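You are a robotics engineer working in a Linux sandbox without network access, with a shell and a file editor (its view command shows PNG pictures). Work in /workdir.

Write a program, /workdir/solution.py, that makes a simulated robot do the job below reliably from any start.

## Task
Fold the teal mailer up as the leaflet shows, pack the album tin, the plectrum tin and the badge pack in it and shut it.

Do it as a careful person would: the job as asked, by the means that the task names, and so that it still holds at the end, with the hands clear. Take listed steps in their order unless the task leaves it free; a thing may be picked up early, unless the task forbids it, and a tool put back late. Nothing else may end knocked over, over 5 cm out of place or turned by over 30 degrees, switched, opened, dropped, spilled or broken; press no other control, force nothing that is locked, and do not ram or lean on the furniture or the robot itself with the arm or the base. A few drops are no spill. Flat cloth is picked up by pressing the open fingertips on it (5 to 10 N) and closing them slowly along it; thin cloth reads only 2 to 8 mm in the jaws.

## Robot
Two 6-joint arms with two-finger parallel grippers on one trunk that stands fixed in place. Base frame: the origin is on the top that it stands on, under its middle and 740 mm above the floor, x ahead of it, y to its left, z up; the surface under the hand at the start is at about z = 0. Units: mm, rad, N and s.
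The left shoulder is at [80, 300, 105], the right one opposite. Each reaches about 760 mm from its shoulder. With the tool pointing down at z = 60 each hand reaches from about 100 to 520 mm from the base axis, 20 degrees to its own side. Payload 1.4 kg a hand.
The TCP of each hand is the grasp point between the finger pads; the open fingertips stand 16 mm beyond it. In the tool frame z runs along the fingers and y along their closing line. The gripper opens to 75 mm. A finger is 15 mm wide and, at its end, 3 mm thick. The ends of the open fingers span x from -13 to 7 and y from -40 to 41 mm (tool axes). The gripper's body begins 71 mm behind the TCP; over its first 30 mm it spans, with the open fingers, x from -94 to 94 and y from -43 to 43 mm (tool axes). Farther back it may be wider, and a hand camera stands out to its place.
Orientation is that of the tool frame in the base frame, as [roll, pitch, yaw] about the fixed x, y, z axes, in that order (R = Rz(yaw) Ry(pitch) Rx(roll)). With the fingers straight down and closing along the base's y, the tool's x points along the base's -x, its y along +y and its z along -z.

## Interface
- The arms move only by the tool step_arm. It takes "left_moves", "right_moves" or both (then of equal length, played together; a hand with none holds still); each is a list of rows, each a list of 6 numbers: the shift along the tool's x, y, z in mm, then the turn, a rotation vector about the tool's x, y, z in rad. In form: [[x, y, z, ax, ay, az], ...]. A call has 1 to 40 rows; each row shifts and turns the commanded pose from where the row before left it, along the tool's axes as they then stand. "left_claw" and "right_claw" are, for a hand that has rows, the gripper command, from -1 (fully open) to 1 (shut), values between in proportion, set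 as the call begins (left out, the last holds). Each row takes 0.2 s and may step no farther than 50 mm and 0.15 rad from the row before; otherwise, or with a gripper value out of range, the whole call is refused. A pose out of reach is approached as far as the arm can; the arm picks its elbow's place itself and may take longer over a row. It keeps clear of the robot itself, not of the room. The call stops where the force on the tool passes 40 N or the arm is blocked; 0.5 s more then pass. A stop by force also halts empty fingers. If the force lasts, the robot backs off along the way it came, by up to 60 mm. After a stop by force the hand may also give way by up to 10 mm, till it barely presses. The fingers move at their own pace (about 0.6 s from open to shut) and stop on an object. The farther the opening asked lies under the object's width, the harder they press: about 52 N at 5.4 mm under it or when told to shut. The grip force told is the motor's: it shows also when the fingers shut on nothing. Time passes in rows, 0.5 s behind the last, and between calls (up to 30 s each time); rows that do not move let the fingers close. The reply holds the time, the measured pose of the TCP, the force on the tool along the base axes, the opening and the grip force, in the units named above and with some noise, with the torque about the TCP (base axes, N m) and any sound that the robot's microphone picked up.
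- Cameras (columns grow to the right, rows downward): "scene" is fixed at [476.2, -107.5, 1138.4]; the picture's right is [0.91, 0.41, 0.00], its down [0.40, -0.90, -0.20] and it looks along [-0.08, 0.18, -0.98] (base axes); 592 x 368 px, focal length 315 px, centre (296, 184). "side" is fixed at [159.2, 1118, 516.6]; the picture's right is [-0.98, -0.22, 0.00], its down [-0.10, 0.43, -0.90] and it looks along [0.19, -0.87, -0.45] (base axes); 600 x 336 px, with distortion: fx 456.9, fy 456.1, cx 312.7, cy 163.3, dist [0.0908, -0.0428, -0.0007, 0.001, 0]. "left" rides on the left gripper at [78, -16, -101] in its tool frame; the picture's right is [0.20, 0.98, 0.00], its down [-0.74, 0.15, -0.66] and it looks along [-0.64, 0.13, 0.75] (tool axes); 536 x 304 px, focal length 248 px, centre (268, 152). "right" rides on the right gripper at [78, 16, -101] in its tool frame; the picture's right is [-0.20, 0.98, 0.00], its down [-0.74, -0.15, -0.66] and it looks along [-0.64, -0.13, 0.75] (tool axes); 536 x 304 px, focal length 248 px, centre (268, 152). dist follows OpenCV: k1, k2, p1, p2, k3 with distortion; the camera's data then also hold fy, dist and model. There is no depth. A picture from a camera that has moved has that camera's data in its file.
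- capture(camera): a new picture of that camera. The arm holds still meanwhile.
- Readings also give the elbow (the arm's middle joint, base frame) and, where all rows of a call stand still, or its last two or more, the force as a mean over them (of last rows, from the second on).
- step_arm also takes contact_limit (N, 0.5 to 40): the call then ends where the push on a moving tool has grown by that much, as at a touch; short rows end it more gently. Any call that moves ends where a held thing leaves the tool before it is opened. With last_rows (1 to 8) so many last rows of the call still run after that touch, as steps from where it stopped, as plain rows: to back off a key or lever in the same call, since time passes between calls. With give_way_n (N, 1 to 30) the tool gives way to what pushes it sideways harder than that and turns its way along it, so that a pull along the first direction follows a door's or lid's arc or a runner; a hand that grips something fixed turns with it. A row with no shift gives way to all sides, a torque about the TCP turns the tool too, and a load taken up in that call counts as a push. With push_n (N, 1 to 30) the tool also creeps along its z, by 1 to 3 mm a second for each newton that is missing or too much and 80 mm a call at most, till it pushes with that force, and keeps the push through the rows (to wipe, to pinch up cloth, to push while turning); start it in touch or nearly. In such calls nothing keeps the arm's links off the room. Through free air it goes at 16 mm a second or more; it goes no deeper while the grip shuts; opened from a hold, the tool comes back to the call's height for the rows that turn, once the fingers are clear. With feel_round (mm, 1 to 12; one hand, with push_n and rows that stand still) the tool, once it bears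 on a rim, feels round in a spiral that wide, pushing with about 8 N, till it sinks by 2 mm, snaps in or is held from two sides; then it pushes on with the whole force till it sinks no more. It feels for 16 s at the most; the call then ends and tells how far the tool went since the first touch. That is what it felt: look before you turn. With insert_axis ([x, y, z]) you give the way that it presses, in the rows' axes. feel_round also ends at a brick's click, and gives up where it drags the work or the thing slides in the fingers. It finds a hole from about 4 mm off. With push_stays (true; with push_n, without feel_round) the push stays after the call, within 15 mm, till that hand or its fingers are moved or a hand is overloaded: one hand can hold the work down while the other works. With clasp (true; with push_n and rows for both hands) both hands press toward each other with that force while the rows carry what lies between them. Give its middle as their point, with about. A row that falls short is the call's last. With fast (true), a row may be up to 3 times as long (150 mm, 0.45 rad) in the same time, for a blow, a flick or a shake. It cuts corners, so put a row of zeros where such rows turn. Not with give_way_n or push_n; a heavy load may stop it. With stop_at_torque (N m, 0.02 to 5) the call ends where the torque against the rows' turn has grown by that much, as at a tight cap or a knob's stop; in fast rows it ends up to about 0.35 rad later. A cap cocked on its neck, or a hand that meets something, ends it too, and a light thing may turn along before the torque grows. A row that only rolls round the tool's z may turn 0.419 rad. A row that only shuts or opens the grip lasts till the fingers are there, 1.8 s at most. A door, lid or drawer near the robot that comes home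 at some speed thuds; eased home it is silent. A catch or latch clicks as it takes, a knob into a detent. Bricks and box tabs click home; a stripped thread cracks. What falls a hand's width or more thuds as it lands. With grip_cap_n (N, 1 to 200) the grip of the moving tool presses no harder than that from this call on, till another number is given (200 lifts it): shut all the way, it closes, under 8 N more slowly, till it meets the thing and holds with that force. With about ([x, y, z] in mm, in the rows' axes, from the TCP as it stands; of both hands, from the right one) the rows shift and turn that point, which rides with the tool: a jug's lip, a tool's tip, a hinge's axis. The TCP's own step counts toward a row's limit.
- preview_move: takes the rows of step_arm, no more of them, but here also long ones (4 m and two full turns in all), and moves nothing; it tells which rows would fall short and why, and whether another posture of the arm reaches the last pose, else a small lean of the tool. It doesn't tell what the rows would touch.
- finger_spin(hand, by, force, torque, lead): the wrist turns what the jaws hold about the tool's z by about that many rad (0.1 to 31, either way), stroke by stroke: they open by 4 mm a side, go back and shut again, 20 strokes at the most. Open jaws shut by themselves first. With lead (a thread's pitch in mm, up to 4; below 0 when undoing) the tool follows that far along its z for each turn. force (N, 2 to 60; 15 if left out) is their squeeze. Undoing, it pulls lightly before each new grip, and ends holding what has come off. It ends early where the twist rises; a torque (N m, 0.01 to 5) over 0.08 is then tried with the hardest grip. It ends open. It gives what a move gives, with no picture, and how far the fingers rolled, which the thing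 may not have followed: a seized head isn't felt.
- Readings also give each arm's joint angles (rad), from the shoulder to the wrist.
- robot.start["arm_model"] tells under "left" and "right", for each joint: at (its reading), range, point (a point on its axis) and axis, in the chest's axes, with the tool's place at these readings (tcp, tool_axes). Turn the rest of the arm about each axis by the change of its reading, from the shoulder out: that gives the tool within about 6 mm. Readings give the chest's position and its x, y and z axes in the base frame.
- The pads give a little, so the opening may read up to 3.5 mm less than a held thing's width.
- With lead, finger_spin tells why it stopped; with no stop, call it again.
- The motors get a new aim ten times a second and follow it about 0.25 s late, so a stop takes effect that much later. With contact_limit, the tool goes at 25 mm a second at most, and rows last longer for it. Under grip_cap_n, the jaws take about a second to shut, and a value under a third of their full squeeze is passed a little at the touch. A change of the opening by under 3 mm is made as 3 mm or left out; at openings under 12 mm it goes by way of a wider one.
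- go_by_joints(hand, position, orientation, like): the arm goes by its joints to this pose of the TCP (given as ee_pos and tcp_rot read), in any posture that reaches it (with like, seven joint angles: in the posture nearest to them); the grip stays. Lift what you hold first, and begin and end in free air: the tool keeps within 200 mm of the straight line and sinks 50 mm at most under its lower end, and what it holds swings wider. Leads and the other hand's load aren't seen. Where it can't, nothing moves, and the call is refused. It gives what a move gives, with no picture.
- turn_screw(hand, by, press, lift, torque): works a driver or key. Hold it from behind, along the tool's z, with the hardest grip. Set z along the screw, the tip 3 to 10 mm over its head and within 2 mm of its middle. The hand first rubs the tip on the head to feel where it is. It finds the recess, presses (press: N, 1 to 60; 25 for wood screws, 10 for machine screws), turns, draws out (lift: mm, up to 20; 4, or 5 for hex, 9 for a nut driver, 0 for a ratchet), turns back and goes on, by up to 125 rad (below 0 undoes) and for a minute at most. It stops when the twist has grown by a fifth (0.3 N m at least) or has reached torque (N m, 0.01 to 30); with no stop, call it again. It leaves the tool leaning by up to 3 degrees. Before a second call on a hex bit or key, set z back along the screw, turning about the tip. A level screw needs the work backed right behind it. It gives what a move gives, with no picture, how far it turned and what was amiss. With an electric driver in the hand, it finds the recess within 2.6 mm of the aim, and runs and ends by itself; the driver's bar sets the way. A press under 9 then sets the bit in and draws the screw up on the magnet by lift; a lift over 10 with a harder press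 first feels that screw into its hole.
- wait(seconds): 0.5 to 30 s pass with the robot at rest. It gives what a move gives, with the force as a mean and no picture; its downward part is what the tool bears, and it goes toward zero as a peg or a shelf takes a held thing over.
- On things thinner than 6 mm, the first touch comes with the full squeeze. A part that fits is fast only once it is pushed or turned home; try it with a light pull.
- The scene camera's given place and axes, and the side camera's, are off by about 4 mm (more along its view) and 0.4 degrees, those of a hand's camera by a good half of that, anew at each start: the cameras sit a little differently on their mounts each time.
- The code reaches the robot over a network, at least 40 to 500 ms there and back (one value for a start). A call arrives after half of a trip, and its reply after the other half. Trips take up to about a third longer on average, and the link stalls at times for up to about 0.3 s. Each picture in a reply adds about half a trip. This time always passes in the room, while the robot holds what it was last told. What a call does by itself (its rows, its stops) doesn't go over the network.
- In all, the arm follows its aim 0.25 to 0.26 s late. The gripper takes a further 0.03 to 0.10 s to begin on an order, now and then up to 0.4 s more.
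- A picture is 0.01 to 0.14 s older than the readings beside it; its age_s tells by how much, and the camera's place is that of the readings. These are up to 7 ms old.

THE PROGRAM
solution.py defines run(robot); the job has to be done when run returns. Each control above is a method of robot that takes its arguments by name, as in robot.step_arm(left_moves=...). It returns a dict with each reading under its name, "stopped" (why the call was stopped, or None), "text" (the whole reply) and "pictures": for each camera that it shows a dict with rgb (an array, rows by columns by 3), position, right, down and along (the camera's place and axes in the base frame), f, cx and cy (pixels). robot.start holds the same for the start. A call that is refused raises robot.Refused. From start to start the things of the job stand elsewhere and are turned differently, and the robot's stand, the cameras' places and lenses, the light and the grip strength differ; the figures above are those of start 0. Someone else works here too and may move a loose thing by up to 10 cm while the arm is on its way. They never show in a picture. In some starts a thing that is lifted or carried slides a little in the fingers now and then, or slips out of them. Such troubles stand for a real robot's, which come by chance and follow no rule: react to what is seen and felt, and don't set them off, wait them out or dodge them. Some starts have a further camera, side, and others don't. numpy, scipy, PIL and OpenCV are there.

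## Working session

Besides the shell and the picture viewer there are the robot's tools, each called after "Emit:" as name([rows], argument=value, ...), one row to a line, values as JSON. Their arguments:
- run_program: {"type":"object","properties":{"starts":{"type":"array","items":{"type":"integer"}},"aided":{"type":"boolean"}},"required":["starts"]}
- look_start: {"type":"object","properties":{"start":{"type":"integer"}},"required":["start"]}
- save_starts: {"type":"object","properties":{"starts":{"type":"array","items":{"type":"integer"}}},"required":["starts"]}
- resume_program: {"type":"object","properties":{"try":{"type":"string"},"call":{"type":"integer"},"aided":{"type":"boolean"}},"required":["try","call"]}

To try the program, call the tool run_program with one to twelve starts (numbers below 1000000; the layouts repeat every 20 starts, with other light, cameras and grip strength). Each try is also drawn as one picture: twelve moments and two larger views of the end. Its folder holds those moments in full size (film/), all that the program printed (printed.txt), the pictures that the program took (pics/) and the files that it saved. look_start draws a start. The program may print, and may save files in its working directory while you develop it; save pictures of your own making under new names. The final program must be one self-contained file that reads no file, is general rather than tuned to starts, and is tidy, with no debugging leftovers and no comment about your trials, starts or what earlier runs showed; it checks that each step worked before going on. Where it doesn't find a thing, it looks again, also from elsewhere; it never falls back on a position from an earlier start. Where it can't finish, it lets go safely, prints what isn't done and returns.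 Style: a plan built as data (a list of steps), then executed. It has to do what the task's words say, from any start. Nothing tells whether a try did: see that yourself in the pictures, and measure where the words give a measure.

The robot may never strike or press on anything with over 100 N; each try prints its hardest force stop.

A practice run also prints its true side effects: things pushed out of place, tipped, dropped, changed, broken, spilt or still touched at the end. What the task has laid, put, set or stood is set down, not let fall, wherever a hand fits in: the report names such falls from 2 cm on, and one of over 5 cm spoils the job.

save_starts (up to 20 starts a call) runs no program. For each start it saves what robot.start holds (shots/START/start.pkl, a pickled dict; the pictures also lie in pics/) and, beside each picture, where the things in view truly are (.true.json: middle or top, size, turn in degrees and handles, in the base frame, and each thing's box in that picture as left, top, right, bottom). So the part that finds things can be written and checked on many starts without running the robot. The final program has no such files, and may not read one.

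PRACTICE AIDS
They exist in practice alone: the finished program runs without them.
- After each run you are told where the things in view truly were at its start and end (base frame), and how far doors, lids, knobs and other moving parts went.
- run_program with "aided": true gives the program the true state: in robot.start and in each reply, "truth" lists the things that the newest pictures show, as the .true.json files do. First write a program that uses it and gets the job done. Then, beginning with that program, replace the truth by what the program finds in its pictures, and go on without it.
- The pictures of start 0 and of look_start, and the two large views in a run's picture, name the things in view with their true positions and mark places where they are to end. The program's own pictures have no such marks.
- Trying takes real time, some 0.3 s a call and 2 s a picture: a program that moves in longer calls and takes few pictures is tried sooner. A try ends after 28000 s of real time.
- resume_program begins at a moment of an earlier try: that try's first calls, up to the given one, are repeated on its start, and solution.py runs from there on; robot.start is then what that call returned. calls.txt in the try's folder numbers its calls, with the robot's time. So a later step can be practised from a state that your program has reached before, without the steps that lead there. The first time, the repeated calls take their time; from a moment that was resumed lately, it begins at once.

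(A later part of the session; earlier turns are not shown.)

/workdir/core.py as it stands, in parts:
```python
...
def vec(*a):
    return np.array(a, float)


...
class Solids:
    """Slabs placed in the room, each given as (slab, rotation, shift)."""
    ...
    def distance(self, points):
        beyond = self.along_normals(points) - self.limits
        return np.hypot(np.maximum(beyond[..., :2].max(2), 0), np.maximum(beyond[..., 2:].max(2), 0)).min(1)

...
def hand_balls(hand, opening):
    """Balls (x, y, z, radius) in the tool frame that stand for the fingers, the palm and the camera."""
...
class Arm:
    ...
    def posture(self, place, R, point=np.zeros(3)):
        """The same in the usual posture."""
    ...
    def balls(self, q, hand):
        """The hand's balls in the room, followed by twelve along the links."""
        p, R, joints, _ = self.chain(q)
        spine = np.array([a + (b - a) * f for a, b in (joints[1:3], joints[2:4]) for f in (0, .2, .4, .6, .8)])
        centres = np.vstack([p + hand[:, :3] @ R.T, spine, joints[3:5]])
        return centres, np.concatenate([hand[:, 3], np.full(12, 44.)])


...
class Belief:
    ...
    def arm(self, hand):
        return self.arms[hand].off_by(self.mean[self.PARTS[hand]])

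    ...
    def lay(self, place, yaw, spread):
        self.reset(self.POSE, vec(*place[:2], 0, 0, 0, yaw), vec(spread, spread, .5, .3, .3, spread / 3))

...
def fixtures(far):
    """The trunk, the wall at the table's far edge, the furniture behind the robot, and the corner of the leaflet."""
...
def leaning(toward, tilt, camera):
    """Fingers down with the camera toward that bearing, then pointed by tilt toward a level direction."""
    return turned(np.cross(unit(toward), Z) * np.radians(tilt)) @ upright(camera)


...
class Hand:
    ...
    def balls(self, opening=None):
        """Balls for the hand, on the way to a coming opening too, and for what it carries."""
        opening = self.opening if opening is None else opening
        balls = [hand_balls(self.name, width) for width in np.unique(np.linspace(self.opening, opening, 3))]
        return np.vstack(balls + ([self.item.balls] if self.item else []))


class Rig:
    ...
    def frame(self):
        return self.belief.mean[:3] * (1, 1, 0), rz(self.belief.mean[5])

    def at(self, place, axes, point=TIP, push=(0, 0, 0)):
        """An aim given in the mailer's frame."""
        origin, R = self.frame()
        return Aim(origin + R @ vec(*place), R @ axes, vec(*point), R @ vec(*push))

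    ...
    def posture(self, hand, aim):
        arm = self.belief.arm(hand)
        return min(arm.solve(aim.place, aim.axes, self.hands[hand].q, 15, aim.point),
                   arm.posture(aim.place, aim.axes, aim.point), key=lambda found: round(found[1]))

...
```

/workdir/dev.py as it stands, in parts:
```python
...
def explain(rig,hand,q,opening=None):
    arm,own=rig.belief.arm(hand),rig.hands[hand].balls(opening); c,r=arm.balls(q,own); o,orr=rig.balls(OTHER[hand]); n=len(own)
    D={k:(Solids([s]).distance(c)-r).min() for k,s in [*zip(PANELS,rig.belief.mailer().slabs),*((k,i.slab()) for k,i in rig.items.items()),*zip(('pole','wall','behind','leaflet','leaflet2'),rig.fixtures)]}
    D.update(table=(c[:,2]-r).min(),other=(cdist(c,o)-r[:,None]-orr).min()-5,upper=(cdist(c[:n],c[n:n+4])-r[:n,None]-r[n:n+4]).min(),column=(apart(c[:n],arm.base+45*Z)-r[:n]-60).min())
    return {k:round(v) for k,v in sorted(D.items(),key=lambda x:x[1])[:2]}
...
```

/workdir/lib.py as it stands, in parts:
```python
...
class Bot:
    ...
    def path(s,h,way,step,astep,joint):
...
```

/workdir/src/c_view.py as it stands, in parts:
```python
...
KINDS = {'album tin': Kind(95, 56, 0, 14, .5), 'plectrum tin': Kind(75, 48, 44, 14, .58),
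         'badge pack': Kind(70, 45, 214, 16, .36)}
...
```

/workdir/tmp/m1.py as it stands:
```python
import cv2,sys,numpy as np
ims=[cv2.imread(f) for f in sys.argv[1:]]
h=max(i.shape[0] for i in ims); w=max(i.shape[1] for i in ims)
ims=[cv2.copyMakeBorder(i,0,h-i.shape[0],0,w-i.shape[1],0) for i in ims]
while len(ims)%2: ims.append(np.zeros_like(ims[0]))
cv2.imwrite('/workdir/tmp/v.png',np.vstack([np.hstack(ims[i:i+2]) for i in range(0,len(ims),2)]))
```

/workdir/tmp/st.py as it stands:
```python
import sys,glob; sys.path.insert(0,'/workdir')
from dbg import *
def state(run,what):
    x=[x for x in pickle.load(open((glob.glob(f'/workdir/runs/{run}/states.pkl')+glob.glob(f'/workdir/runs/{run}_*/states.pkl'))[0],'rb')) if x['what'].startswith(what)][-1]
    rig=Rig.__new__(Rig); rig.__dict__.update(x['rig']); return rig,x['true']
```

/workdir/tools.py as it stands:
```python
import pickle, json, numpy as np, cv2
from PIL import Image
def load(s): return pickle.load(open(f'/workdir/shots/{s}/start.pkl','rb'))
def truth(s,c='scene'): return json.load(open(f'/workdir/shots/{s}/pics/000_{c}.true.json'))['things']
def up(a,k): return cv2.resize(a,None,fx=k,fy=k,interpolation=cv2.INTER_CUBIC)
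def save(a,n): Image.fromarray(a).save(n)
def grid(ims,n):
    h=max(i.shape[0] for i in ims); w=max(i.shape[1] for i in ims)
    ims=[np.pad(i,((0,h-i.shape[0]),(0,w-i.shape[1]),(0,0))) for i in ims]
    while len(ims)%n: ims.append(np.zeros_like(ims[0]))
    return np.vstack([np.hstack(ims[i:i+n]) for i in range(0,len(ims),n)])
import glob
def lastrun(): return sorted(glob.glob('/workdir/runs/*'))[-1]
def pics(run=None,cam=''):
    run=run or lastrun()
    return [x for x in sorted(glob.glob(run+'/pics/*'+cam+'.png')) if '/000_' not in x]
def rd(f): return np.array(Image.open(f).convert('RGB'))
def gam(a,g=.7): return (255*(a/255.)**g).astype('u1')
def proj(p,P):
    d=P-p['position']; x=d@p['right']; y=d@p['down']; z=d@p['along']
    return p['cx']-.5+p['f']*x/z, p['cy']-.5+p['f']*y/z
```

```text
truly, at the end (base frame, mm): teal mailer middle [307.0, -20.0, 2.0], turned -89.0 degrees; album tin middle [304.0, -23.0, 11.0], turned -179.0 degrees; teal mailer inside top [311.0, -20.0, 3.0], turned -89.0 degrees; badge pack middle [307.0, -21.0, 43.0], turned -179.0 degrees; teal mailer right wall top middle [308.0, -115.0, 75.0], turned to 81.5 degrees (shut 90.0, open 0.0); teal mailer right outer wall middle [308.0, -119.0, 38.0], turned to 89.7 degrees (shut 90.0, open 0.0); teal mailer right inner wall middle [308.0, -112.0, 40.0], turned to 97.8 degrees (shut 90.0, open 0.0); teal mailer right lid wing middle [310.0, -107.0, 45.0], turned to 89.2 degrees (shut 90.0, open 0.0); teal mailer right back ear middle [340.0, -115.0, 36.0], turned to 89.5 degrees (shut 90.0, open 0.0); mailer leaflet middle [629.0, 505.0, 133.0], turned -90.0 degrees; teal mailer left wall top middle [305.0, 75.0, 75.0], turned to 80.2 degrees (shut 90.0, open 0.0); teal mailer left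 outer wall middle [305.0, 78.0, 38.0], turned to 89.7 degrees (shut 90.0, open 0.0); teal mailer left front ear middle [272.0, 74.0, 37.0], turned to 89.5 degrees (shut 90.0, open 0.0); teal mailer left inner wall middle [305.0, 71.0, 40.0], turned to 99.1 degrees (shut 90.0, open 0.0); teal mailer left back ear middle [337.0, 76.0, 36.0], turned to 89.5 degrees (shut 90.0, open 0.0); teal mailer left lid wing middle [307.0, 61.0, 46.0], turned to 103.2 degrees (shut 90.0, open 0.0)
truly, parts that move: teal mailer left inner wall turns from 90 (shut) to 0 (open) degrees: 0 at the start, 0 to 107.7 on the way, 99.1 at the end; teal mailer left back ear turns from 90 (shut) to 0 (open) degrees: 0 at the start, -35.8 to 171.8 on the way, 89.5 at the end; teal mailer left wall top turns from 90 (shut) to 0 (open) degrees: 0 at the start, 0 to 98.3 on the way, 80.2 at the end; teal mailer right inner wall turns from 90 (shut) to 0 (open) degrees: 0 at the start, -0.1 to 103.5 on the way, 97.8 at the end; teal mailer left outer wall turns from 90 (shut) to 0 (open) degrees: -0 at the start, -0.1 to 89.9 on the way, 89.7 at the end; teal mailer left lid wing turns from 90 (shut) to 0 (open) degrees: 0 at the start, 0 to 172 on the way, 103.2 at the end; teal mailer right wall top turns from 90 (shut) to 0 (open) degrees: 0 at the start, 0 to 98.1 on the way, 81.5 at the end; teal mailer right outer wall turns from 90 (shut) to 0 (open) degrees: -0 at the start, -0 to 90.3 on the way, 89.7 at the end
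Trying to lay the things aside: stopped in row 5 (right hand): the held thing left the tool; the commanded pose is now the measured one.
The mailer is folded, packed and shut.

start 66: the program ran to its end; ended at 906 s after 467 calls; force stops 0; side effects: none; picture: runs/065_start66/film.png
truly, at the start (base frame, mm): teal mailer middle [372.0, 46.0, 2.0], turned 86.0 degrees; album tin middle [336.0, -316.0, 8.0], turned -13.0 degrees; teal mailer inside top [368.0, 46.0, 3.0], turned 86.0 degrees; plectrum tin middle [110.0, -139.0, 8.0], turned -116.0 degrees; badge pack middle [555.0, -98.0, 8.0], turned 98.0 degrees; teal mailer right inner wall middle [388.0, 260.0, 2.0], turned to 0.0 degrees (shut 90.0, open 0.0); teal mailer right wall top middle [385.0, 220.0, 2.0], turned to 0.0 degrees (shut 90.0, open 0.0); teal mailer right outer wall middle [382.0, 181.0, 2.0], turned to -0.0 degrees (shut 90.0, open 0.0); teal mailer left inner wall middle [355.0, -167.0, 2.0], turned to 0.0 degrees (shut 90.0, open 0.0); teal mailer right front ear middle [475.0, 160.0, 2.0], turned to -0.0 degrees (shut 90.0, open 0.0); teal mailer right back ear middle [287.0, 174.0, 2.0], turned to 0.0 degrees (shut 90.0, open 0.0); teal mailer left wall top middle [358.0, -128.0, 2.0], turned to 0.0 degrees (shut 90.0, open 0.0); teal mailer left outer wall middle [361.0, -88.0, 2.0], turned to -0.0 degrees (shut 90.0, open 0.0); teal mailer left front ear middle [456.0, -82.0, 2.0], turned to -0.0 degrees (shut 90.0, open 0.0); teal mailer right lid wing middle [192.0, 175.0, 2.0], turned to 0.0 degrees (shut 90.0, open 0.0); teal mailer left back ear middle [269.0, -68.0, 2.0], turned to 0.0 degrees (shut 90.0, open 0.0)
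truly, at the end (base frame, mm): teal mailer middle [349.0, -18.0, 2.0], turned -85.0 degrees; album tin middle [348.0, -21.0, 11.0], turned 5.0 degrees; teal mailer inside top [353.0, -17.0, 3.0], turned -85.0 degrees; plectrum tin middle [347.0, -21.0, 27.0], turned -175.0 degrees; badge pack middle [351.0, -18.0, 43.0], turned 5.0 degrees; teal mailer right wall top middle [357.0, -112.0, 75.0], turned to 80.7 degrees (shut 90.0, open 0.0); teal mailer right front ear middle [324.0, -115.0, 37.0], turned to 89.5 degrees (shut 90.0, open 0.0); teal mailer right outer wall middle [357.0, -116.0, 38.0], turned to 89.7 degrees (shut 90.0, open 0.0); teal mailer right inner wall middle [357.0, -109.0, 40.0], turned to 98.6 degrees (shut 90.0, open 0.0); teal mailer right lid wing middle [358.0, -104.0, 45.0], turned to 89.2 degrees (shut 90.0, open 0.0); teal mailer right back ear middle [389.0, -110.0, 36.0], turned to 89.5 degrees (shut 90.0, open 0.0); mailer leaflet middle [629.0, 505.0, 133.0], turned -90.0 degrees; teal mailer left wall top middle [342.0, 77.0, 75.0], turned to 80.4 degrees (shut 90.0, open 0.0); teal mailer left outer wall middle [341.0, 81.0, 38.0], turned to 89.7 degrees (shut 90.0, open 0.0); teal mailer left front ear middle [309.0, 75.0, 37.0], turned to 89.5 degrees (shut 90.0, open 0.0); teal mailer left inner wall middle [342.0, 74.0, 40.0], turned to 99.0 degrees (shut 90.0, open 0.0)
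truly, parts that move: teal mailer right inner wall turns from 90 (shut) to 0 (open) degrees: 0 at the start, -0.1 to 108.7 on the way, 98.6 at the end; teal mailer right wall top turns from 90 (shut) to 0 (open) degrees: 0 at the start, 0 to 98 on the way, 80.7 at the end; teal mailer right outer wall turns from 90 (shut) to 0 (open) degrees: -0 at the start, -0 to 90.3 on the way, 89.7 at the end; teal mailer left inner wall turns from 90 (shut) to 0 (open) degrees: 0 at the start, 0 to 110.2 on the way, 99 at the end; teal mailer right front ear turns from 90 (shut) to 0 (open) degrees: -0 at the start, -39 to 166.2 on the way, 89.5 at the end; teal mailer right back ear turns from 90 (shut) to 0 (open) degrees: 0 at the start, -37.8 to 171.7 on the way, 89.5 at the end; teal mailer left wall top turns from 90 (shut) to 0 (open) degrees: 0 at the start, 0 to 98.2 on the way, 80.4 at the end; teal mailer left outer wall turns from 90 (shut) to 0 (open) degrees: -0 at the start, -0.1 to 90 on the way, 89.7 at the end
The mailer is folded, packed and shut.

start 67: the program ran to its end; ended at 1071 s after 471 calls; force stops 0; side effects: none; picture: runs/065_start67/film.png
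truly, at the start (base frame, mm): teal mailer middle [304.0, 211.0, 2.0], turned 156.0 degrees; album tin middle [331.0, -138.0, 8.0], turned -143.0 degrees; teal mailer inside top [302.0, 208.0, 3.0], turned 156.0 degrees; plectrum tin middle [627.0, -93.0, 8.0], turned 142.0 degrees; badge pack middle [508.0, -142.0, 8.0], turned 30.0 degrees; teal mailer front wall middle [343.0, 298.0, 2.0], turned to 0.0 degrees (shut 90.0, open 0.0); teal mailer left front ear middle [453.0, 247.0, 2.0], turned to -0.0 degrees (shut 90.0, open 0.0); teal mailer left outer wall middle [427.0, 156.0, 2.0], turned to -0.0 degrees (shut 90.0, open 0.0); teal mailer left wall top middle [463.0, 140.0, 2.0], turned to 0.0 degrees (shut 90.0, open 0.0); teal mailer right front ear middle [232.0, 347.0, 2.0], turned to -0.0 degrees (shut 90.0, open 0.0); teal mailer left inner wall middle [499.0, 124.0, 2.0], turned to 0.0 degrees (shut 90.0, open 0.0); teal mailer back wall middle [265.0, 124.0, 2.0], turned to -0.0 degrees (shut 90.0, open 0.0); teal mailer right outer wall middle [181.0, 266.0, 2.0], turned to -0.0 degrees (shut 90.0, open 0.0); teal mailer left back ear middle [376.0, 76.0, 2.0], turned to 0.0 degrees (shut 90.0, open 0.0); teal mailer right wall top middle [144.0, 283.0, 2.0], turned to 0.0 degrees (shut 90.0, open 0.0); teal mailer right back ear middle [155.0, 175.0, 2.0], turned to 0.0 degrees (shut 90.0, open 0.0)
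truly, at the end (base frame, mm): teal mailer middle [330.0, -19.0, 2.0], turned -87.0 degrees; album tin middle [328.0, -20.0, 11.0], turned -177.0 degrees; teal mailer inside top [334.0, -19.0, 3.0], turned -87.0 degrees; plectrum tin middle [327.0, -20.0, 27.0], turned -177.0 degrees; badge pack middle [330.0, -22.0, 43.0], turned 3.0 degrees; teal mailer right wall top middle [335.0, -114.0, 75.0], turned to 80.1 degrees (shut 90.0, open 0.0); teal mailer right front ear middle [302.0, -116.0, 37.0], turned to 89.5 degrees (shut 90.0, open 0.0); teal mailer right outer wall middle [335.0, -117.0, 38.0], turned to 89.7 degrees (shut 90.0, open 0.0); teal mailer right inner wall middle [335.0, -110.0, 40.0], turned to 99.2 degrees (shut 90.0, open 0.0); teal mailer right lid wing middle [336.0, -106.0, 45.0], turned to 89.2 degrees (shut 90.0, open 0.0); teal mailer right back ear middle [367.0, -112.0, 36.0], turned to 89.5 degrees (shut 90.0, open 0.0); mailer leaflet middle [629.0, 505.0, 133.0], turned -90.0 degrees; teal mailer left wall top middle [325.0, 76.0, 75.0], turned to 81.2 degrees (shut 90.0, open 0.0); teal mailer left outer wall middle [325.0, 80.0, 38.0], turned to 89.7 degrees (shut 90.0, open 0.0); teal mailer left front ear middle [292.0, 74.0, 37.0], turned to 89.5 degrees (shut 90.0, open 0.0); teal mailer left inner wall middle [325.0, 72.0, 40.0], turned to 98.2 degrees (shut 90.0, open 0.0)
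truly, parts that move: teal mailer front wall turns from 90 (shut) to 0 (open) degrees: 0 at the start, 0 to 149.7 on the way, 89.3 at the end; teal mailer left front ear turns from 90 (shut) to 0 (open) degrees: -0 at the start, -36.2 to 167.7 on the way, 89.5 at the end; teal mailer left outer wall turns from 90 (shut) to 0 (open) degrees: -0 at the start, -0.1 to 90.3 on the way, 89.7 at the end; teal mailer left wall top turns from 90 (shut) to 0 (open) degrees: 0 at the start, 0 to 98.2 on the way, 81.2 at the end; teal mailer right front ear turns from 90 (shut) to 0 (open) degrees: -0 at the start, -36.2 to 166.9 on the way, 89.5 at the end; teal mailer left inner wall turns from 90 (shut) to 0 (open) degrees: 0 at the start, 0 to 104.1 on the way, 98.2 at the end; teal mailer back wall turns from 90 (shut) to 0 (open) degrees: -0 at the start, -0.1 to 153.7 on the way, 91 at the end; teal mailer right outer wall turns from 90 (shut) to 0 (open) degrees: -0 at the start, -0.1 to 90.3 on the way, 89.7 at the end
The mailer is folded, packed and shut.

start 68: the program ran to its end; ended at 294 s after 173 calls; force stops 0; side effects: none; picture: runs/065_start68/film.png
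truly, at the start (base frame, mm): teal mailer middle [257.0, 158.0, 2.0], turned 8.0 degrees; album tin middle [126.0, -158.0, 8.0], turned 173.0 degrees; teal mailer inside top [257.0, 162.0, 3.0], turned 8.0 degrees; plectrum tin middle [274.0, -218.0, 8.0], turned 149.0 degrees; badge pack middle [250.0, -64.0, 8.0], turned -37.0 degrees; teal mailer right outer wall middle [391.0, 176.0, 2.0], turned to -0.0 degrees (shut 90.0, open 0.0); teal mailer right back ear middle [365.0, 267.0, 2.0], turned to 0.0 degrees (shut 90.0, open 0.0); teal mailer right wall top middle [431.0, 181.0, 2.0], turned to 0.0 degrees (shut 90.0, open 0.0); teal mailer right inner wall middle [470.0, 187.0, 2.0], turned to 0.0 degrees (shut 90.0, open 0.0); teal mailer right front ear middle [390.0, 81.0, 2.0], turned to -0.0 degrees (shut 90.0, open 0.0); teal mailer right lid wing middle [345.0, 361.0, 2.0], turned to 0.0 degrees (shut 90.0, open 0.0); teal mailer back wall middle [244.0, 252.0, 2.0], turned to -0.0 degrees (shut 90.0, open 0.0); teal mailer front wall middle [270.0, 63.0, 2.0], turned to 0.0 degrees (shut 90.0, open 0.0); teal mailer lid middle [232.0, 345.0, 2.0], turned to -0.0 degrees (shut 90.0, open 0.0); teal mailer left back ear middle [124.0, 235.0, 2.0], turned to 0.0 degrees (shut 90.0, open 0.0); teal mailer tuck flap middle [220.0, 435.0, 2.0], turned to -0.0 degrees (shut 90.0, open 0.0)
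truly, at the end (base frame, mm): teal mailer middle [327.0, -100.0, 2.0], turned 1.0 degrees; album tin middle [251.0, -423.0, 8.0], turned 180.0 degrees; teal mailer inside top [327.0, -96.0, 3.0], turned 1.0 degrees; plectrum tin middle [360.0, -423.0, 8.0], turned 179.0 degrees; badge pack middle [456.0, -425.0, 8.0], turned -1.0 degrees; mailer leaflet middle [483.0, 555.0, 133.0], turned -89.0 degrees; teal mailer left front ear middle [209.0, -175.0, 35.0], turned to -18.2 degrees (shut 90.0, open 0.0); teal mailer tuck flap middle [323.0, 179.0, 12.0], turned to 17.7 degrees (shut 90.0, open 0.0); teal mailer front wall middle [329.0, -165.0, 37.0], turned to 79.6 degrees (shut 90.0, open 0.0); teal mailer right front ear middle [449.0, -171.0, 35.0], turned to -18.2 degrees (shut 90.0, open 0.0); teal mailer left outer wall middle [192.0, -102.0, 2.0], turned to 0.0 degrees (shut 90.0, open 0.0); teal mailer lid middle [324.0, 90.0, 2.0], turned to -0.0 degrees (shut 90.0, open 0.0); teal mailer left lid wing middle [210.0, 88.0, 2.0], turned to 0.1 degrees (shut 90.0, open 0.0); teal mailer left wall top middle [153.0, -102.0, 2.0], turned to 0.0 degrees (shut 90.0, open 0.0); teal mailer left inner wall middle [113.0, -103.0, 2.0], turned to 0.0 degrees (shut 90.0, open 0.0); teal mailer right lid wing middle [439.0, 92.0, 2.0], turned to 0.1 degrees (shut 90.0, open 0.0)
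truly, parts that move: teal mailer right outer wall turns from 90 (shut) to 0 (open) degrees: -0 at the start, -0 to -0 on the way, 0 at the end; teal mailer right back ear turns from 90 (shut) to 0 (open) degrees: 0 at the start, 0 to 0.1 on the way, 0.1 at the end; teal mailer right wall top turns from 90 (shut) to 0 (open) degrees: 0 at the start, 0 to 0 on the way, -0 at the end; teal mailer right inner wall turns from 90 (shut) to 0 (open) degrees: 0 at the start, 0 to 0 on the way, 0 at the end; teal mailer right front ear turns from 90 (shut) to 0 (open) degrees: -0 at the start, -35.8 to 0.1 on the way, -18.2 at the end; teal mailer right lid wing turns from 90 (shut) to 0 (open) degrees: 0 at the start, 0 to 0.2 on the way, 0.1 at the end; teal mailer back wall turns from 90 (shut) to 0 (open) degrees: -0 at the start, -0 to -0 on the way, 0 at the end; teal mailer front wall turns from 90 (shut) to 0 (open) degrees: 0 at the start, 0 to 149.9 on the way, 79.6 at the end
Trying to fold up the back wall: there is no room for the right hand.
Trying to fold up the back wall: there is no room for the right hand.
Trying to fold up the back wall: there is no room for the right hand.
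Not done: fold up the back wall; turn the box; fold in the left back ear; fold in the left front ear; fold in the right back ear; fold in the right front ear; roll the right wall; roll the left wall; pack the album tin; pack the plectrum tin; pack the badge pack; fold the left wing; fold the right wing; tuck the flap in; shut the lid

start 69: the program ran to its end; ended at 914 s after 430 calls; force stops 0; side effects: none; picture: runs/065_start69/film.png
truly, at the start (base frame, mm): teal mailer middle [393.0, 31.0, 2.0], turned -4.0 degrees; album tin middle [478.0, -208.0, 8.0], turned 162.0 degrees; teal mailer inside top [393.0, 35.0, 3.0], turned -4.0 degrees; plectrum tin middle [409.0, -322.0, 8.0], turned 169.0 degrees; badge pack middle [220.0, -146.0, 8.0], turned 78.0 degrees; teal mailer tuck flap middle [410.0, 310.0, 2.0], turned to -0.0 degrees (shut 90.0, open 0.0); teal mailer lid middle [404.0, 220.0, 2.0], turned to -0.0 degrees (shut 90.0, open 0.0); teal mailer left lid wing middle [290.0, 227.0, 2.0], turned to 0.0 degrees (shut 90.0, open 0.0); teal mailer right lid wing middle [518.0, 213.0, 2.0], turned to 0.0 degrees (shut 90.0, open 0.0); teal mailer back wall middle [399.0, 127.0, 2.0], turned to -0.0 degrees (shut 90.0, open 0.0); teal mailer left back ear middle [277.0, 133.0, 2.0], turned to 0.0 degrees (shut 90.0, open 0.0); teal mailer right back ear middle [520.0, 118.0, 2.0], turned to 0.0 degrees (shut 90.0, open 0.0); teal mailer front wall middle [387.0, -64.0, 2.0], turned to 0.0 degrees (shut 90.0, open 0.0); teal mailer right front ear middle [508.0, -70.0, 2.0], turned to -0.0 degrees (shut 90.0, open 0.0); teal mailer left front ear middle [266.0, -55.0, 2.0], turned to -0.0 degrees (shut 90.0, open 0.0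); mailer leaflet middle [629.0, 505.0, 133.0], turned -90.0 degrees
truly, at the end (base frame, mm): teal mailer middle [333.0, -23.0, 2.0], turned -89.0 degrees; album tin middle [343.0, -27.0, 11.0], turned -179.0 degrees; teal mailer inside top [337.0, -23.0, 3.0], turned -89.0 degrees; plectrum tin middle [352.0, -26.0, 27.0], turned -178.0 degrees; badge pack middle [290.0, -27.0, 39.0], turned 1.0 degrees; teal mailer right wall top middle [336.0, -118.0, 75.0], turned to 79.7 degrees (shut 90.0, open 0.0); teal mailer right front ear middle [303.0, -119.0, 37.0], turned to 89.5 degrees (shut 90.0, open 0.0); teal mailer right outer wall middle [336.0, -122.0, 38.0], turned to 89.7 degrees (shut 90.0, open 0.0); teal mailer right inner wall middle [336.0, -115.0, 40.0], turned to 99.6 degrees (shut 90.0, open 0.0); teal mailer right back ear middle [368.0, -117.0, 36.0], turned to 89.5 degrees (shut 90.0, open 0.0); mailer leaflet middle [629.0, 505.0, 133.0], turned -90.0 degrees; teal mailer left wall top middle [331.0, 72.0, 75.0], turned to 80.7 degrees (shut 90.0, open 0.0); teal mailer left outer wall middle [331.0, 75.0, 38.0], turned to 89.7 degrees (shut 90.0, open 0.0); teal mailer left front ear middle [298.0, 71.0, 37.0], turned to 89.5 degrees (shut 90.0, open 0.0); teal mailer left inner wall middle [331.0, 68.0, 40.0], turned to 98.6 degrees (shut 90.0, open 0.0); teal mailer left back ear middle [363.0, 73.0, 36.0], turned to 89.5 degrees (shut 90.0, open 0.0)
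truly, parts that move: teal mailer tuck flap turns from 90 (shut) to 0 (open) degrees: -0 at the start, -0 to 124.3 on the way, 91.3 at the end; teal mailer lid turns from 90 (shut) to 0 (open) degrees: -0 at the start, -1.9 to 88.6 on the way, 88.3 at the end; teal mailer left lid wing turns from 90 (shut) to 0 (open) degrees: 0 at the start, 0 to 172 on the way, 103.2 at the end; teal mailer right lid wing turns from 90 (shut) to 0 (open) degrees: 0 at the start, 0 to 107.3 on the way, 89.2 at the end; teal mailer back wall turns from 90 (shut) to 0 (open) degrees: -0 at the start, -0 to 151.9 on the way, 91 at the end; teal mailer left back ear turns from 90 (shut) to 0 (open) degrees: 0 at the start, -39.2 to 171.9 on the way, 89.5 at the end; teal mailer right back ear turns from 90 (shut) to 0 (open) degrees: 0 at the start, -39.2 to 171.8 on the way, 89.5 at the end; teal mailer front wall turns from 90 (shut) to 0 (open) degrees: 0 at the start, 0 to 149.4 on the way, 89.2 at the end
The mailer is folded, packed and shut.

start 70: the program ran to its end; ended at 733 s after 420 calls; force stops 0; side effects: none; picture: runs/065_start70/film.png
truly, at the start (base frame, mm): teal mailer middle [328.0, 80.0, 2.0], turned 20.0 degrees; album tin middle [518.0, -331.0, 8.0], turned 165.0 degrees; teal mailer inside top [327.0, 84.0, 3.0], turned 20.0 degrees; plectrum tin middle [285.0, -162.0, 8.0], turned 111.0 degrees; badge pack middle [577.0, -73.0, 8.0], turned 48.0 degrees; teal mailer right lid wing middle [372.0, 297.0, 2.0], turned to 0.0 degrees (shut 90.0, open 0.0); teal mailer right back ear middle [411.0, 209.0, 2.0], turned to 0.0 degrees (shut 90.0, open 0.0); teal mailer lid middle [265.0, 258.0, 2.0], turned to -0.0 degrees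 (shut 90.0, open 0.0); teal mailer back wall middle [296.0, 170.0, 2.0], turned to -0.0 degrees (shut 90.0, open 0.0); teal mailer tuck flap middle [234.0, 343.0, 2.0], turned to -0.0 degrees (shut 90.0, open 0.0); teal mailer right outer wall middle [455.0, 125.0, 2.0], turned to -0.0 degrees (shut 90.0, open 0.0); teal mailer right wall top middle [493.0, 139.0, 2.0], turned to 0.0 degrees (shut 90.0, open 0.0); teal mailer right inner wall middle [530.0, 152.0, 2.0], turned to 0.0 degrees (shut 90.0, open 0.0); mailer leaflet middle [629.0, 455.0, 133.0], turned -90.0 degrees; teal mailer left lid wing middle [157.0, 220.0, 2.0], turned to 0.0 degrees (shut 90.0, open 0.0); teal mailer left back ear middle [182.0, 128.0, 2.0], turned to 0.0 degrees (shut 90.0, open 0.0)
truly, at the end (base frame, mm): teal mailer middle [318.0, -28.0, 2.0], turned -94.0 degrees; album tin middle [311.0, -30.0, 11.0], turned 176.0 degrees; teal mailer inside top [322.0, -29.0, 3.0], turned -94.0 degrees; plectrum tin middle [338.0, -30.0, 27.0], turned -4.0 degrees; badge pack middle [291.0, -26.0, 52.0], turned -4.0 degrees; teal mailer right wall top middle [312.0, -123.0, 75.0], turned to 80.4 degrees (shut 90.0, open 0.0); teal mailer right outer wall middle [312.0, -127.0, 38.0], turned to 89.7 degrees (shut 90.0, open 0.0); teal mailer right front ear middle [279.0, -121.0, 37.0], turned to 89.5 degrees (shut 90.0, open 0.0); teal mailer right lid wing middle [310.0, -115.0, 56.0], turned to 89.0 degrees (shut 90.0, open 0.0); teal mailer right inner wall middle [312.0, -119.0, 40.0], turned to 98.9 degrees (shut 90.0, open 0.0); teal mailer right back ear middle [344.0, -125.0, 37.0], turned to 89.5 degrees (shut 90.0, open 0.0); mailer leaflet middle [629.0, 455.0, 133.0],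 turned -90.0 degrees; bench video light middle [296.0, 760.0, 257.0], turned 54.0 degrees; teal mailer left wall top middle [325.0, 67.0, 75.0], turned to 81.0 degrees (shut 90.0, open 0.0); teal mailer left front ear middle [291.0, 69.0, 37.0], turned to 89.5 degrees (shut 90.0, open 0.0); teal mailer left outer wall middle [325.0, 70.0, 38.0], turned to 89.7 degrees (shut 90.0, open 0.0)
truly, parts that move: teal mailer right lid wing turns from 90 (shut) to 0 (open) degrees: 0 at the start, 0 to 108 on the way, 89 at the end; teal mailer right back ear turns from 90 (shut) to 0 (open) degrees: 0 at the start, -40.7 to 172 on the way, 89.5 at the end; teal mailer lid turns from 90 (shut) to 0 (open) degrees: -0 at the start, -2.6 to 80.9 on the way, 80.9 at the end; teal mailer back wall turns from 90 (shut) to 0 (open) degrees: -0 at the start, -0 to 152.3 on the way, 90.2 at the end; teal mailer tuck flap turns from 90 (shut) to 0 (open) degrees: -0 at the start, -0 to 129.1 on the way, 97.1 at the end; teal mailer right outer wall turns from 90 (shut) to 0 (open) degrees: -0 at the start, -0 to 90.3 on the way, 89.7 at the end; teal mailer right wall top turns from 90 (shut) to 0 (open) degrees: 0 at the start, -0.1 to 98.1 on the way, 80.4 at the end; teal mailer right inner wall turns from 90 (shut) to 0 (open) degrees: 0 at the start, 0 to 111.5 on the way, 98.9 at the end
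The mailer is folded, packed and shut.

start 71: the program ran to its end; ended at 1064 s after 523 calls; force stops 0; side effects: none; picture: runs/065_start71/film.png
truly, at the start (base frame, mm): teal mailer middle [382.0, 129.0, 2.0], turned 132.0 degrees; album tin middle [376.0, -341.0, 8.0], turned -127.0 degrees; teal mailer inside top [379.0, 127.0, 3.0], turned 132.0 degrees; plectrum tin middle [421.0, -141.0, 8.0], turned -82.0 degrees; badge pack middle [574.0, -215.0, 8.0], turned 76.0 degrees; teal mailer right front ear middle [372.0, 282.0, 2.0], turned to -0.0 degrees (shut 90.0, open 0.0); teal mailer front wall middle [453.0, 193.0, 2.0], turned to 0.0 degrees (shut 90.0, open 0.0); teal mailer right outer wall middle [293.0, 230.0, 2.0], turned to -0.0 degrees (shut 90.0, open 0.0); teal mailer right wall top middle [266.0, 260.0, 2.0], turned to 0.0 degrees (shut 90.0, open 0.0); teal mailer right inner wall middle [240.0, 289.0, 2.0], turned to 0.0 degrees (shut 90.0, open 0.0); teal mailer right back ear middle [231.0, 157.0, 2.0], turned to 0.0 degrees (shut 90.0, open 0.0); teal mailer left lid wing middle [317.0, -82.0, 2.0], turned to 0.0 degrees (shut 90.0, open 0.0); teal mailer left front ear middle [533.0, 101.0, 2.0], turned to -0.0 degrees (shut 90.0, open 0.0); teal mailer back wall middle [311.0, 66.0, 2.0], turned to -0.0 degrees (shut 90.0, open 0.0); mailer leaflet middle [629.0, 455.0, 133.0], turned -90.0 degrees; teal mailer left back ear middle [393.0, -24.0, 2.0], turned to 0.0 degrees (shut 90.0, open 0.0)
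truly, at the end (base frame, mm): teal mailer middle [319.0, -11.0, 2.0], turned -88.0 degrees; album tin middle [318.0, -13.0, 11.0], turned -177.0 degrees; teal mailer inside top [323.0, -10.0, 3.0], turned -88.0 degrees; plectrum tin middle [334.0, -4.0, 27.0], turned -178.0 degrees; badge pack middle [298.0, -10.0, 45.0], turned 2.0 degrees; teal mailer right wall top middle [323.0, -106.0, 75.0], turned to 79.9 degrees (shut 90.0, open 0.0); teal mailer right front ear middle [290.0, -107.0, 37.0], turned to 89.5 degrees (shut 90.0, open 0.0); teal mailer right outer wall middle [323.0, -109.0, 38.0], turned to 89.7 degrees (shut 90.0, open 0.0); teal mailer right inner wall middle [323.0, -102.0, 40.0], turned to 99.5 degrees (shut 90.0, open 0.0); teal mailer right lid wing middle [324.0, -98.0, 45.0], turned to 89.2 degrees (shut 90.0, open 0.0); bench video light middle [296.0, 760.0, 257.0], turned 54.0 degrees; teal mailer right back ear middle [355.0, -104.0, 36.0], turned to 89.5 degrees (shut 90.0, open 0.0); mailer leaflet middle [629.0, 455.0, 133.0], turned -90.0 degrees; teal mailer left wall top middle [315.0, 85.0, 75.0], turned to 80.4 degrees (shut 90.0, open 0.0); teal mailer left outer wall middle [315.0, 88.0, 38.0], turned to 89.7 degrees (shut 90.0, open 0.0); teal mailer left front ear middle [282.0, 83.0, 37.0], turned to 89.5 degrees (shut 90.0, open 0.0)
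truly, parts that move: teal mailer right front ear turns from 90 (shut) to 0 (open) degrees: -0 at the start, -40.2 to 171.9 on the way, 89.5 at the end; teal mailer front wall turns from 90 (shut) to 0 (open) degrees: 0 at the start, 0 to 150.9 on the way, 89.4 at the end; teal mailer right outer wall turns from 90 (shut) to 0 (open) degrees: -0 at the start, -0 to 90.3 on the way, 89.7 at the end; teal mailer right wall top turns from 90 (shut) to 0 (open) degrees: 0 at the start, 0 to 95.6 on the way, 79.9 at the end; teal mailer right inner wall turns from 90 (shut) to 0 (open) degrees: 0 at the start, 0 to 111.9 on the way, 99.5 at the end; teal mailer right back ear turns from 90 (shut) to 0 (open) degrees: 0 at the start, -47.8 to 171.9 on the way, 89.5 at the end; teal mailer left lid wing turns from 90 (shut) to 0 (open) degrees: 0 at the start, 0 to 172 on the way, 103.1 at the end; teal mailer left front ear turns from 90 (shut) to 0 (open) degrees: -0 at the start, -40.2 to 168.8 on the way, 89.5 at the end
Trying to shut the lid: the lid does not stay shut.
The mailer is folded, packed and shut.
```

```bash
cd /workdir; cat > tmp/stack.py <<'E'
import sys,glob; sys.path.insert(0,'/workdir')
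from dbg import *
for f in sorted(glob.glob(f'/workdir/runs/{sys.argv[1]}_*/states.pkl')):
    o=''
    for x in pickle.load(open(f,'rb')):
        if x['what'].split()[-1] in ('wing','in','lid','away') and 'right wing' not in x['what']:
            m=x['true']; o+=' | '+x['what'].split()[0]+' '+' '.join('%d,%d,%d'%tuple(((vec(*x['T'][k]['centre'])-m.place*(1,1,0))@m.axes).round()) for k in KINDS)
            if 'shut' in x['what']: o+=' lean %.0f'%(m.angles['lid']+m.angles['back']-90)
    if o: print(f.split('/')[3][-2:],o)
E
python tmp/stack.py 064; for r in 064_start44 064_start47 064_start52 064_start55 064_start56 064_start58; do grep -E 'shut_lid.*F\[[^]]*,1[0-9]\]' runs/$r/log.txt | cut -c1-90; done
python - <<'E'
import cv2,glob,numpy as np
ims=[]
for s in (61,70,69,60):
    im=cv2.imread(f'/workdir/runs/065_start{s}/film.png'); print(im.shape); ims.append(im)
E
ls runs/065_start70/film; ls runs/065_start70/pics | grep png | tail -8
```

```text
44  | fold -1,-1,11 0,1,27 -2,2,43 | tuck -1,-1,14 0,0,30 -3,0,46 | shut -1,-2,11 0,-1,27 -2,-3,43 lean 69 | take -1,-2,11 0,-1,27 -3,-3,43
47  | fold -3,2,11 -3,0,27 0,2,43 | tuck -3,2,12 -3,0,28 -1,2,44 | shut -3,0,11 -3,-3,27 1,-7,43 lean 69 | take -3,1,11 -3,-2,27 1,-6,43
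50  | fold 4,1,11 3,1,27 3,2,43 | tuck 3,1,13 3,0,29 2,1,45 | shut 3,0,11 3,0,27 3,-2,43 lean 69 | take 3,-1,11 3,0,27 3,-3,43
52  | fold 0,-3,11 1,-1,27 1,-3,43 | tuck 0,-3,14 0,-1,30 -1,-4,46 | shut 1,-5,11 1,-1,27 0,-22,44 lean 68 | take 1,-4,11 1,17,27 1,-21,44
54  | fold -4,3,11 -8,1,27 -2,1,43 | tuck -5,2,14 -8,-1,30 -3,0,46 | shut -4,1,12 -7,-2,28 -1,-3,44 lean 68 | take -4,2,11 -7,0,27 -2,-2,43
55  | fold 4,0,11 5,-1,27 1,2,43 | tuck 4,0,14 5,0,30 0,2,46 | shut 5,-2,11 6,-1,27 1,2,43 lean 69 | take 5,-1,11 6,-1,27 1,2,43
56  | fold -1,-2,11 -1,-1,27 -1,-1,43 | tuck 0,-2,14 -1,-2,30 -1,-2,46 | shut 0,-5,11 -1,-3,27 0,-3,43 lean 68 | take 0,-4,11 -1,-3,27 0,-2,43
57  | fold 3,2,11 2,-3,27 2,0,43 | tuck 2,1,14 2,-3,30 1,-1,46 | shut 2,0,11 1,-4,27 1,-5,43 lean 67 | take 2,0,11 3,-3,27 1,-5,43
58  | fold 3,-1,11 3,1,27 3,-2,43 | tuck 2,-2,13 2,1,29 2,-2,45 | shut 3,-3,11 3,0,27 2,-3,43 lean 68 | take 3,-3,11 3,1,27 3,-3,43
59  | fold 1,4,11 1,-2,27 2,-1,43 | tuck 0,3,12 1,-3,28 1,-2,44 | shut 1,2,12 2,-3,28 1,-6,44 lean 68 | take 1,2,11 1,-3,27 1,-6,43
500 shut_lid  r[51,-34,71] e[6,-4,-5] F[1,0,19] L=91 T=88 @323,-27,0,-87 stops so far: 1, 
441 shut_lid  r[50,-34,70] e[5,-4,-6] F[1,-0,16] L=91 T=88 @337,-18,0,-88
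470 shut_lid  r[54,-32,69] e[9,-1,-7] F[1,0,18] L=91 T=88 @307,-34,0,-88
438 shut_lid  r[50,-38,71] e[5,-7,-6] F[2,-0,17] L=91 T=88 @316,-14,0,-88
523 shut_lid  r[54,-35,71] e[9,-5,-5] F[1,2,18] L=91 T=88 @329,-36,0,-88 stops so far: 1, 
(1000, 1280, 3)
(1000, 1280, 3)
(1000, 1280, 3)
(1000, 1280, 3)
00_0s.png
01_117s.png
02_267s.png
03_368s.png
04_440s.png
05_490s.png
06_518s.png
07_585s.png
08_640s.png
09_672s.png
10_697s.png
11_733s.png
428_right.png
429_scene.png
431_right.png
432_scene.png
434_right.png
435_scene.png
443_right.png
444_scene.png
```

```bash
cd /workdir; f=""; for s in 61 70 69 60; do f="$f $(ls runs/065_start$s/pics/*_right.png | tail -1)"; done; python tmp/m1.py $f $(ls runs/065_start68/film/*.png | tail -1); echo $f
```

```text
runs/065_start61/pics/494_right.png runs/065_start70/pics/443_right.png runs/065_start69/pics/455_right.png runs/065_start60/pics/490_right.png
```

View /workdir/tmp/v.png

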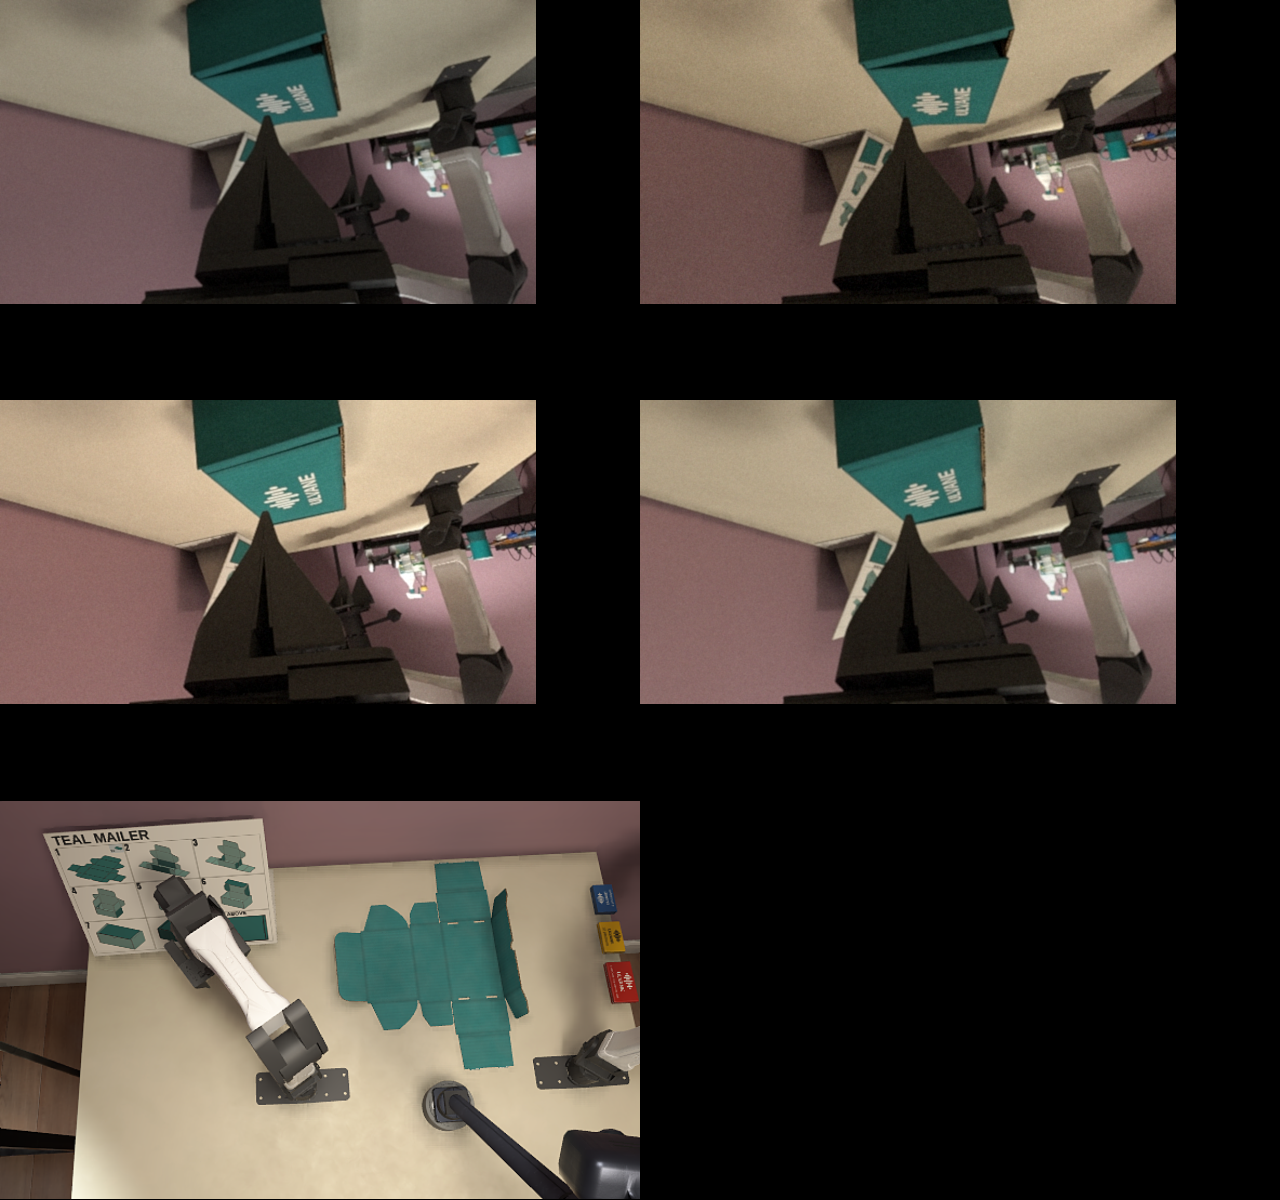

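```bash
cd /workdir; cat > tmp/q68.py <<'E'
import sys; sys.path.insert(0,'/workdir'); sys.path.insert(0,'/workdir/tmp')
import dev
from st import *
for run in ('064_start54','064_start47'):
  rig,_=state(run,'fold up the back'); rig.far=586; rig.fixtures=fixtures(586)
  print(run, rig.frame()[0].round())
  for x,y,yaw in ((336,-107,0),(327,-100,1),(320,-100,0),(320,-115,0),(320,-95,-6),(320,-110,6),(350,-107,0)):
    rig.belief.lay(vec(x,y,0),yaw,3); o=''
    for place,axes in (((-160,15),leaning(X,25,-90)),((-150,15),leaning(X,25,-90)),((-140,15),leaning(X,25,-90)),((-160,15),leaning(X,15,-90)),((-160,15),leaning(X,8,-90))):
        e=[]
        for z in (40,3):
            q,miss=rig.posture('right',rig.at((*place,z),axes)); e.append('%s%d'%list(dev.explain(rig,'right',q,0).items())[0] if z==40 else '/%d'%(Solids(rig.fixtures).distance((b:=rig.belief.arm('right').balls(q,hand_balls('right',0)))[0])-b[1]).min())
        o+=' | '+''.join(e)
    print((x,y,yaw),o)
E
python tmp/q68.py; grep -h "NEAR:rJ5\|NEAR:rcam" runs/064_*/log.txt | cut -c1-120 | head
```

```text
064_start54 [335. -99.  -0.]
(336, -107, 0)  | pole8/8 | other14/18 | other7/29 | other9/40 | other0/62
(327, -100, 1)  | pole-4/-3 | pole7/6 | other14/17 | other16/28 | other9/51
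(320, -100, 0)  | pole-12/-11 | pole-1/-1 | pole10/9 | pole20/20 | other13/43
(320, -115, 0)  | pole-6/-5 | pole5/4 | pole16/15 | other21/26 | other14/49
(320, -95, -6)  | pole-6/-5 | pole4/4 | pole14/14 | other17/23 | other9/44
(320, -110, 6)  | pole-3/-3 | pole7/7 | pole18/17 | pole28/28 | other19/49
(350, -107, 0)  | other11/23 | other5/33 | other0/44 | other1/55 | other-13/75
064_start47 [ 341. -105.    0.]
(336, -107, 0)  | pole8/7 | pole18/18 | other15/29 | other17/39 | other10/62
(327, -100, 1)  | pole-4/-4 | pole6/6 | pole17/16 | other25/27 | other17/50
(320, -100, 0)  | pole-12/-12 | pole-2/-1 | pole9/9 | pole20/19 | other22/42
(320, -115, 0)  | pole-6/-6 | pole4/4 | pole15/15 | pole26/25 | other22/49
(320, -95, -6)  | pole-5/-5 | pole4/4 | pole14/14 | pole24/23 | other18/44
(320, -110, 6)  | pole-4/-3 | pole7/6 | pole17/17 | pole27/27 | other29/49
(350, -107, 0)  | other20/22 | other12/33 | other6/44 | other8/54 | other-2/75
177 hold_down>approach>travel  r[-161,13,39] e[-1,-2,-1] F[-1,-1,1] w0.0/39 NEAR:rJ5-pole6 NEAR:lcam-rpalm5 
180 hold_down  r[-166,14,1] e[-6,-1,-2] F[0,-2,19] NEAR:rJ5-pole6 
197 let_go  r[-161,14,63] e[-0,-2,0] F[1,-1,-2] NEAR:rJ5-pole6 
198 pinch_front>approach>travel  r[-202,-4,97] e[-0,-3,-0] F[-1,-0,-3] NEAR:rJ5-pole9 
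67 stroke  l[-155,-65,-1] e[-2,-1,0] F[-4,-5,4] r[97,258,-1] e[12,14,0] F[5,5,4] NEAR:rcam-pole8 
68 stroke  l[-167,-68,2] e[168,-130,3] F[-2,0,1] r[84,256,1] e[181,-115,2] F[-1,-1,1] NEAR:rcam-pole4  @198,137,0,176 st
244 hold_down>approach>travel  r[-161,15,40] e[-1,-0,-0] F[1,2,1] w0.0/38 NEAR:rJ5-pole10  stops so far: 1, the hardest 
247 hold_down  r[-168,18,-0] e[-8,3,-3] F[-2,-1,18] NEAR:rJ5-pole10  stops so far: 1, the hardest at 40 N
170 hold_down>approach>travel  r[-162,15,40] e[-2,-0,0] F[1,1,0] w0.0/41 NEAR:rJ5-pole9 
173 hold_down  r[-168,17,-0] e[-8,2,-3] F[1,-1,17] NEAR:rJ5-pole9 
```

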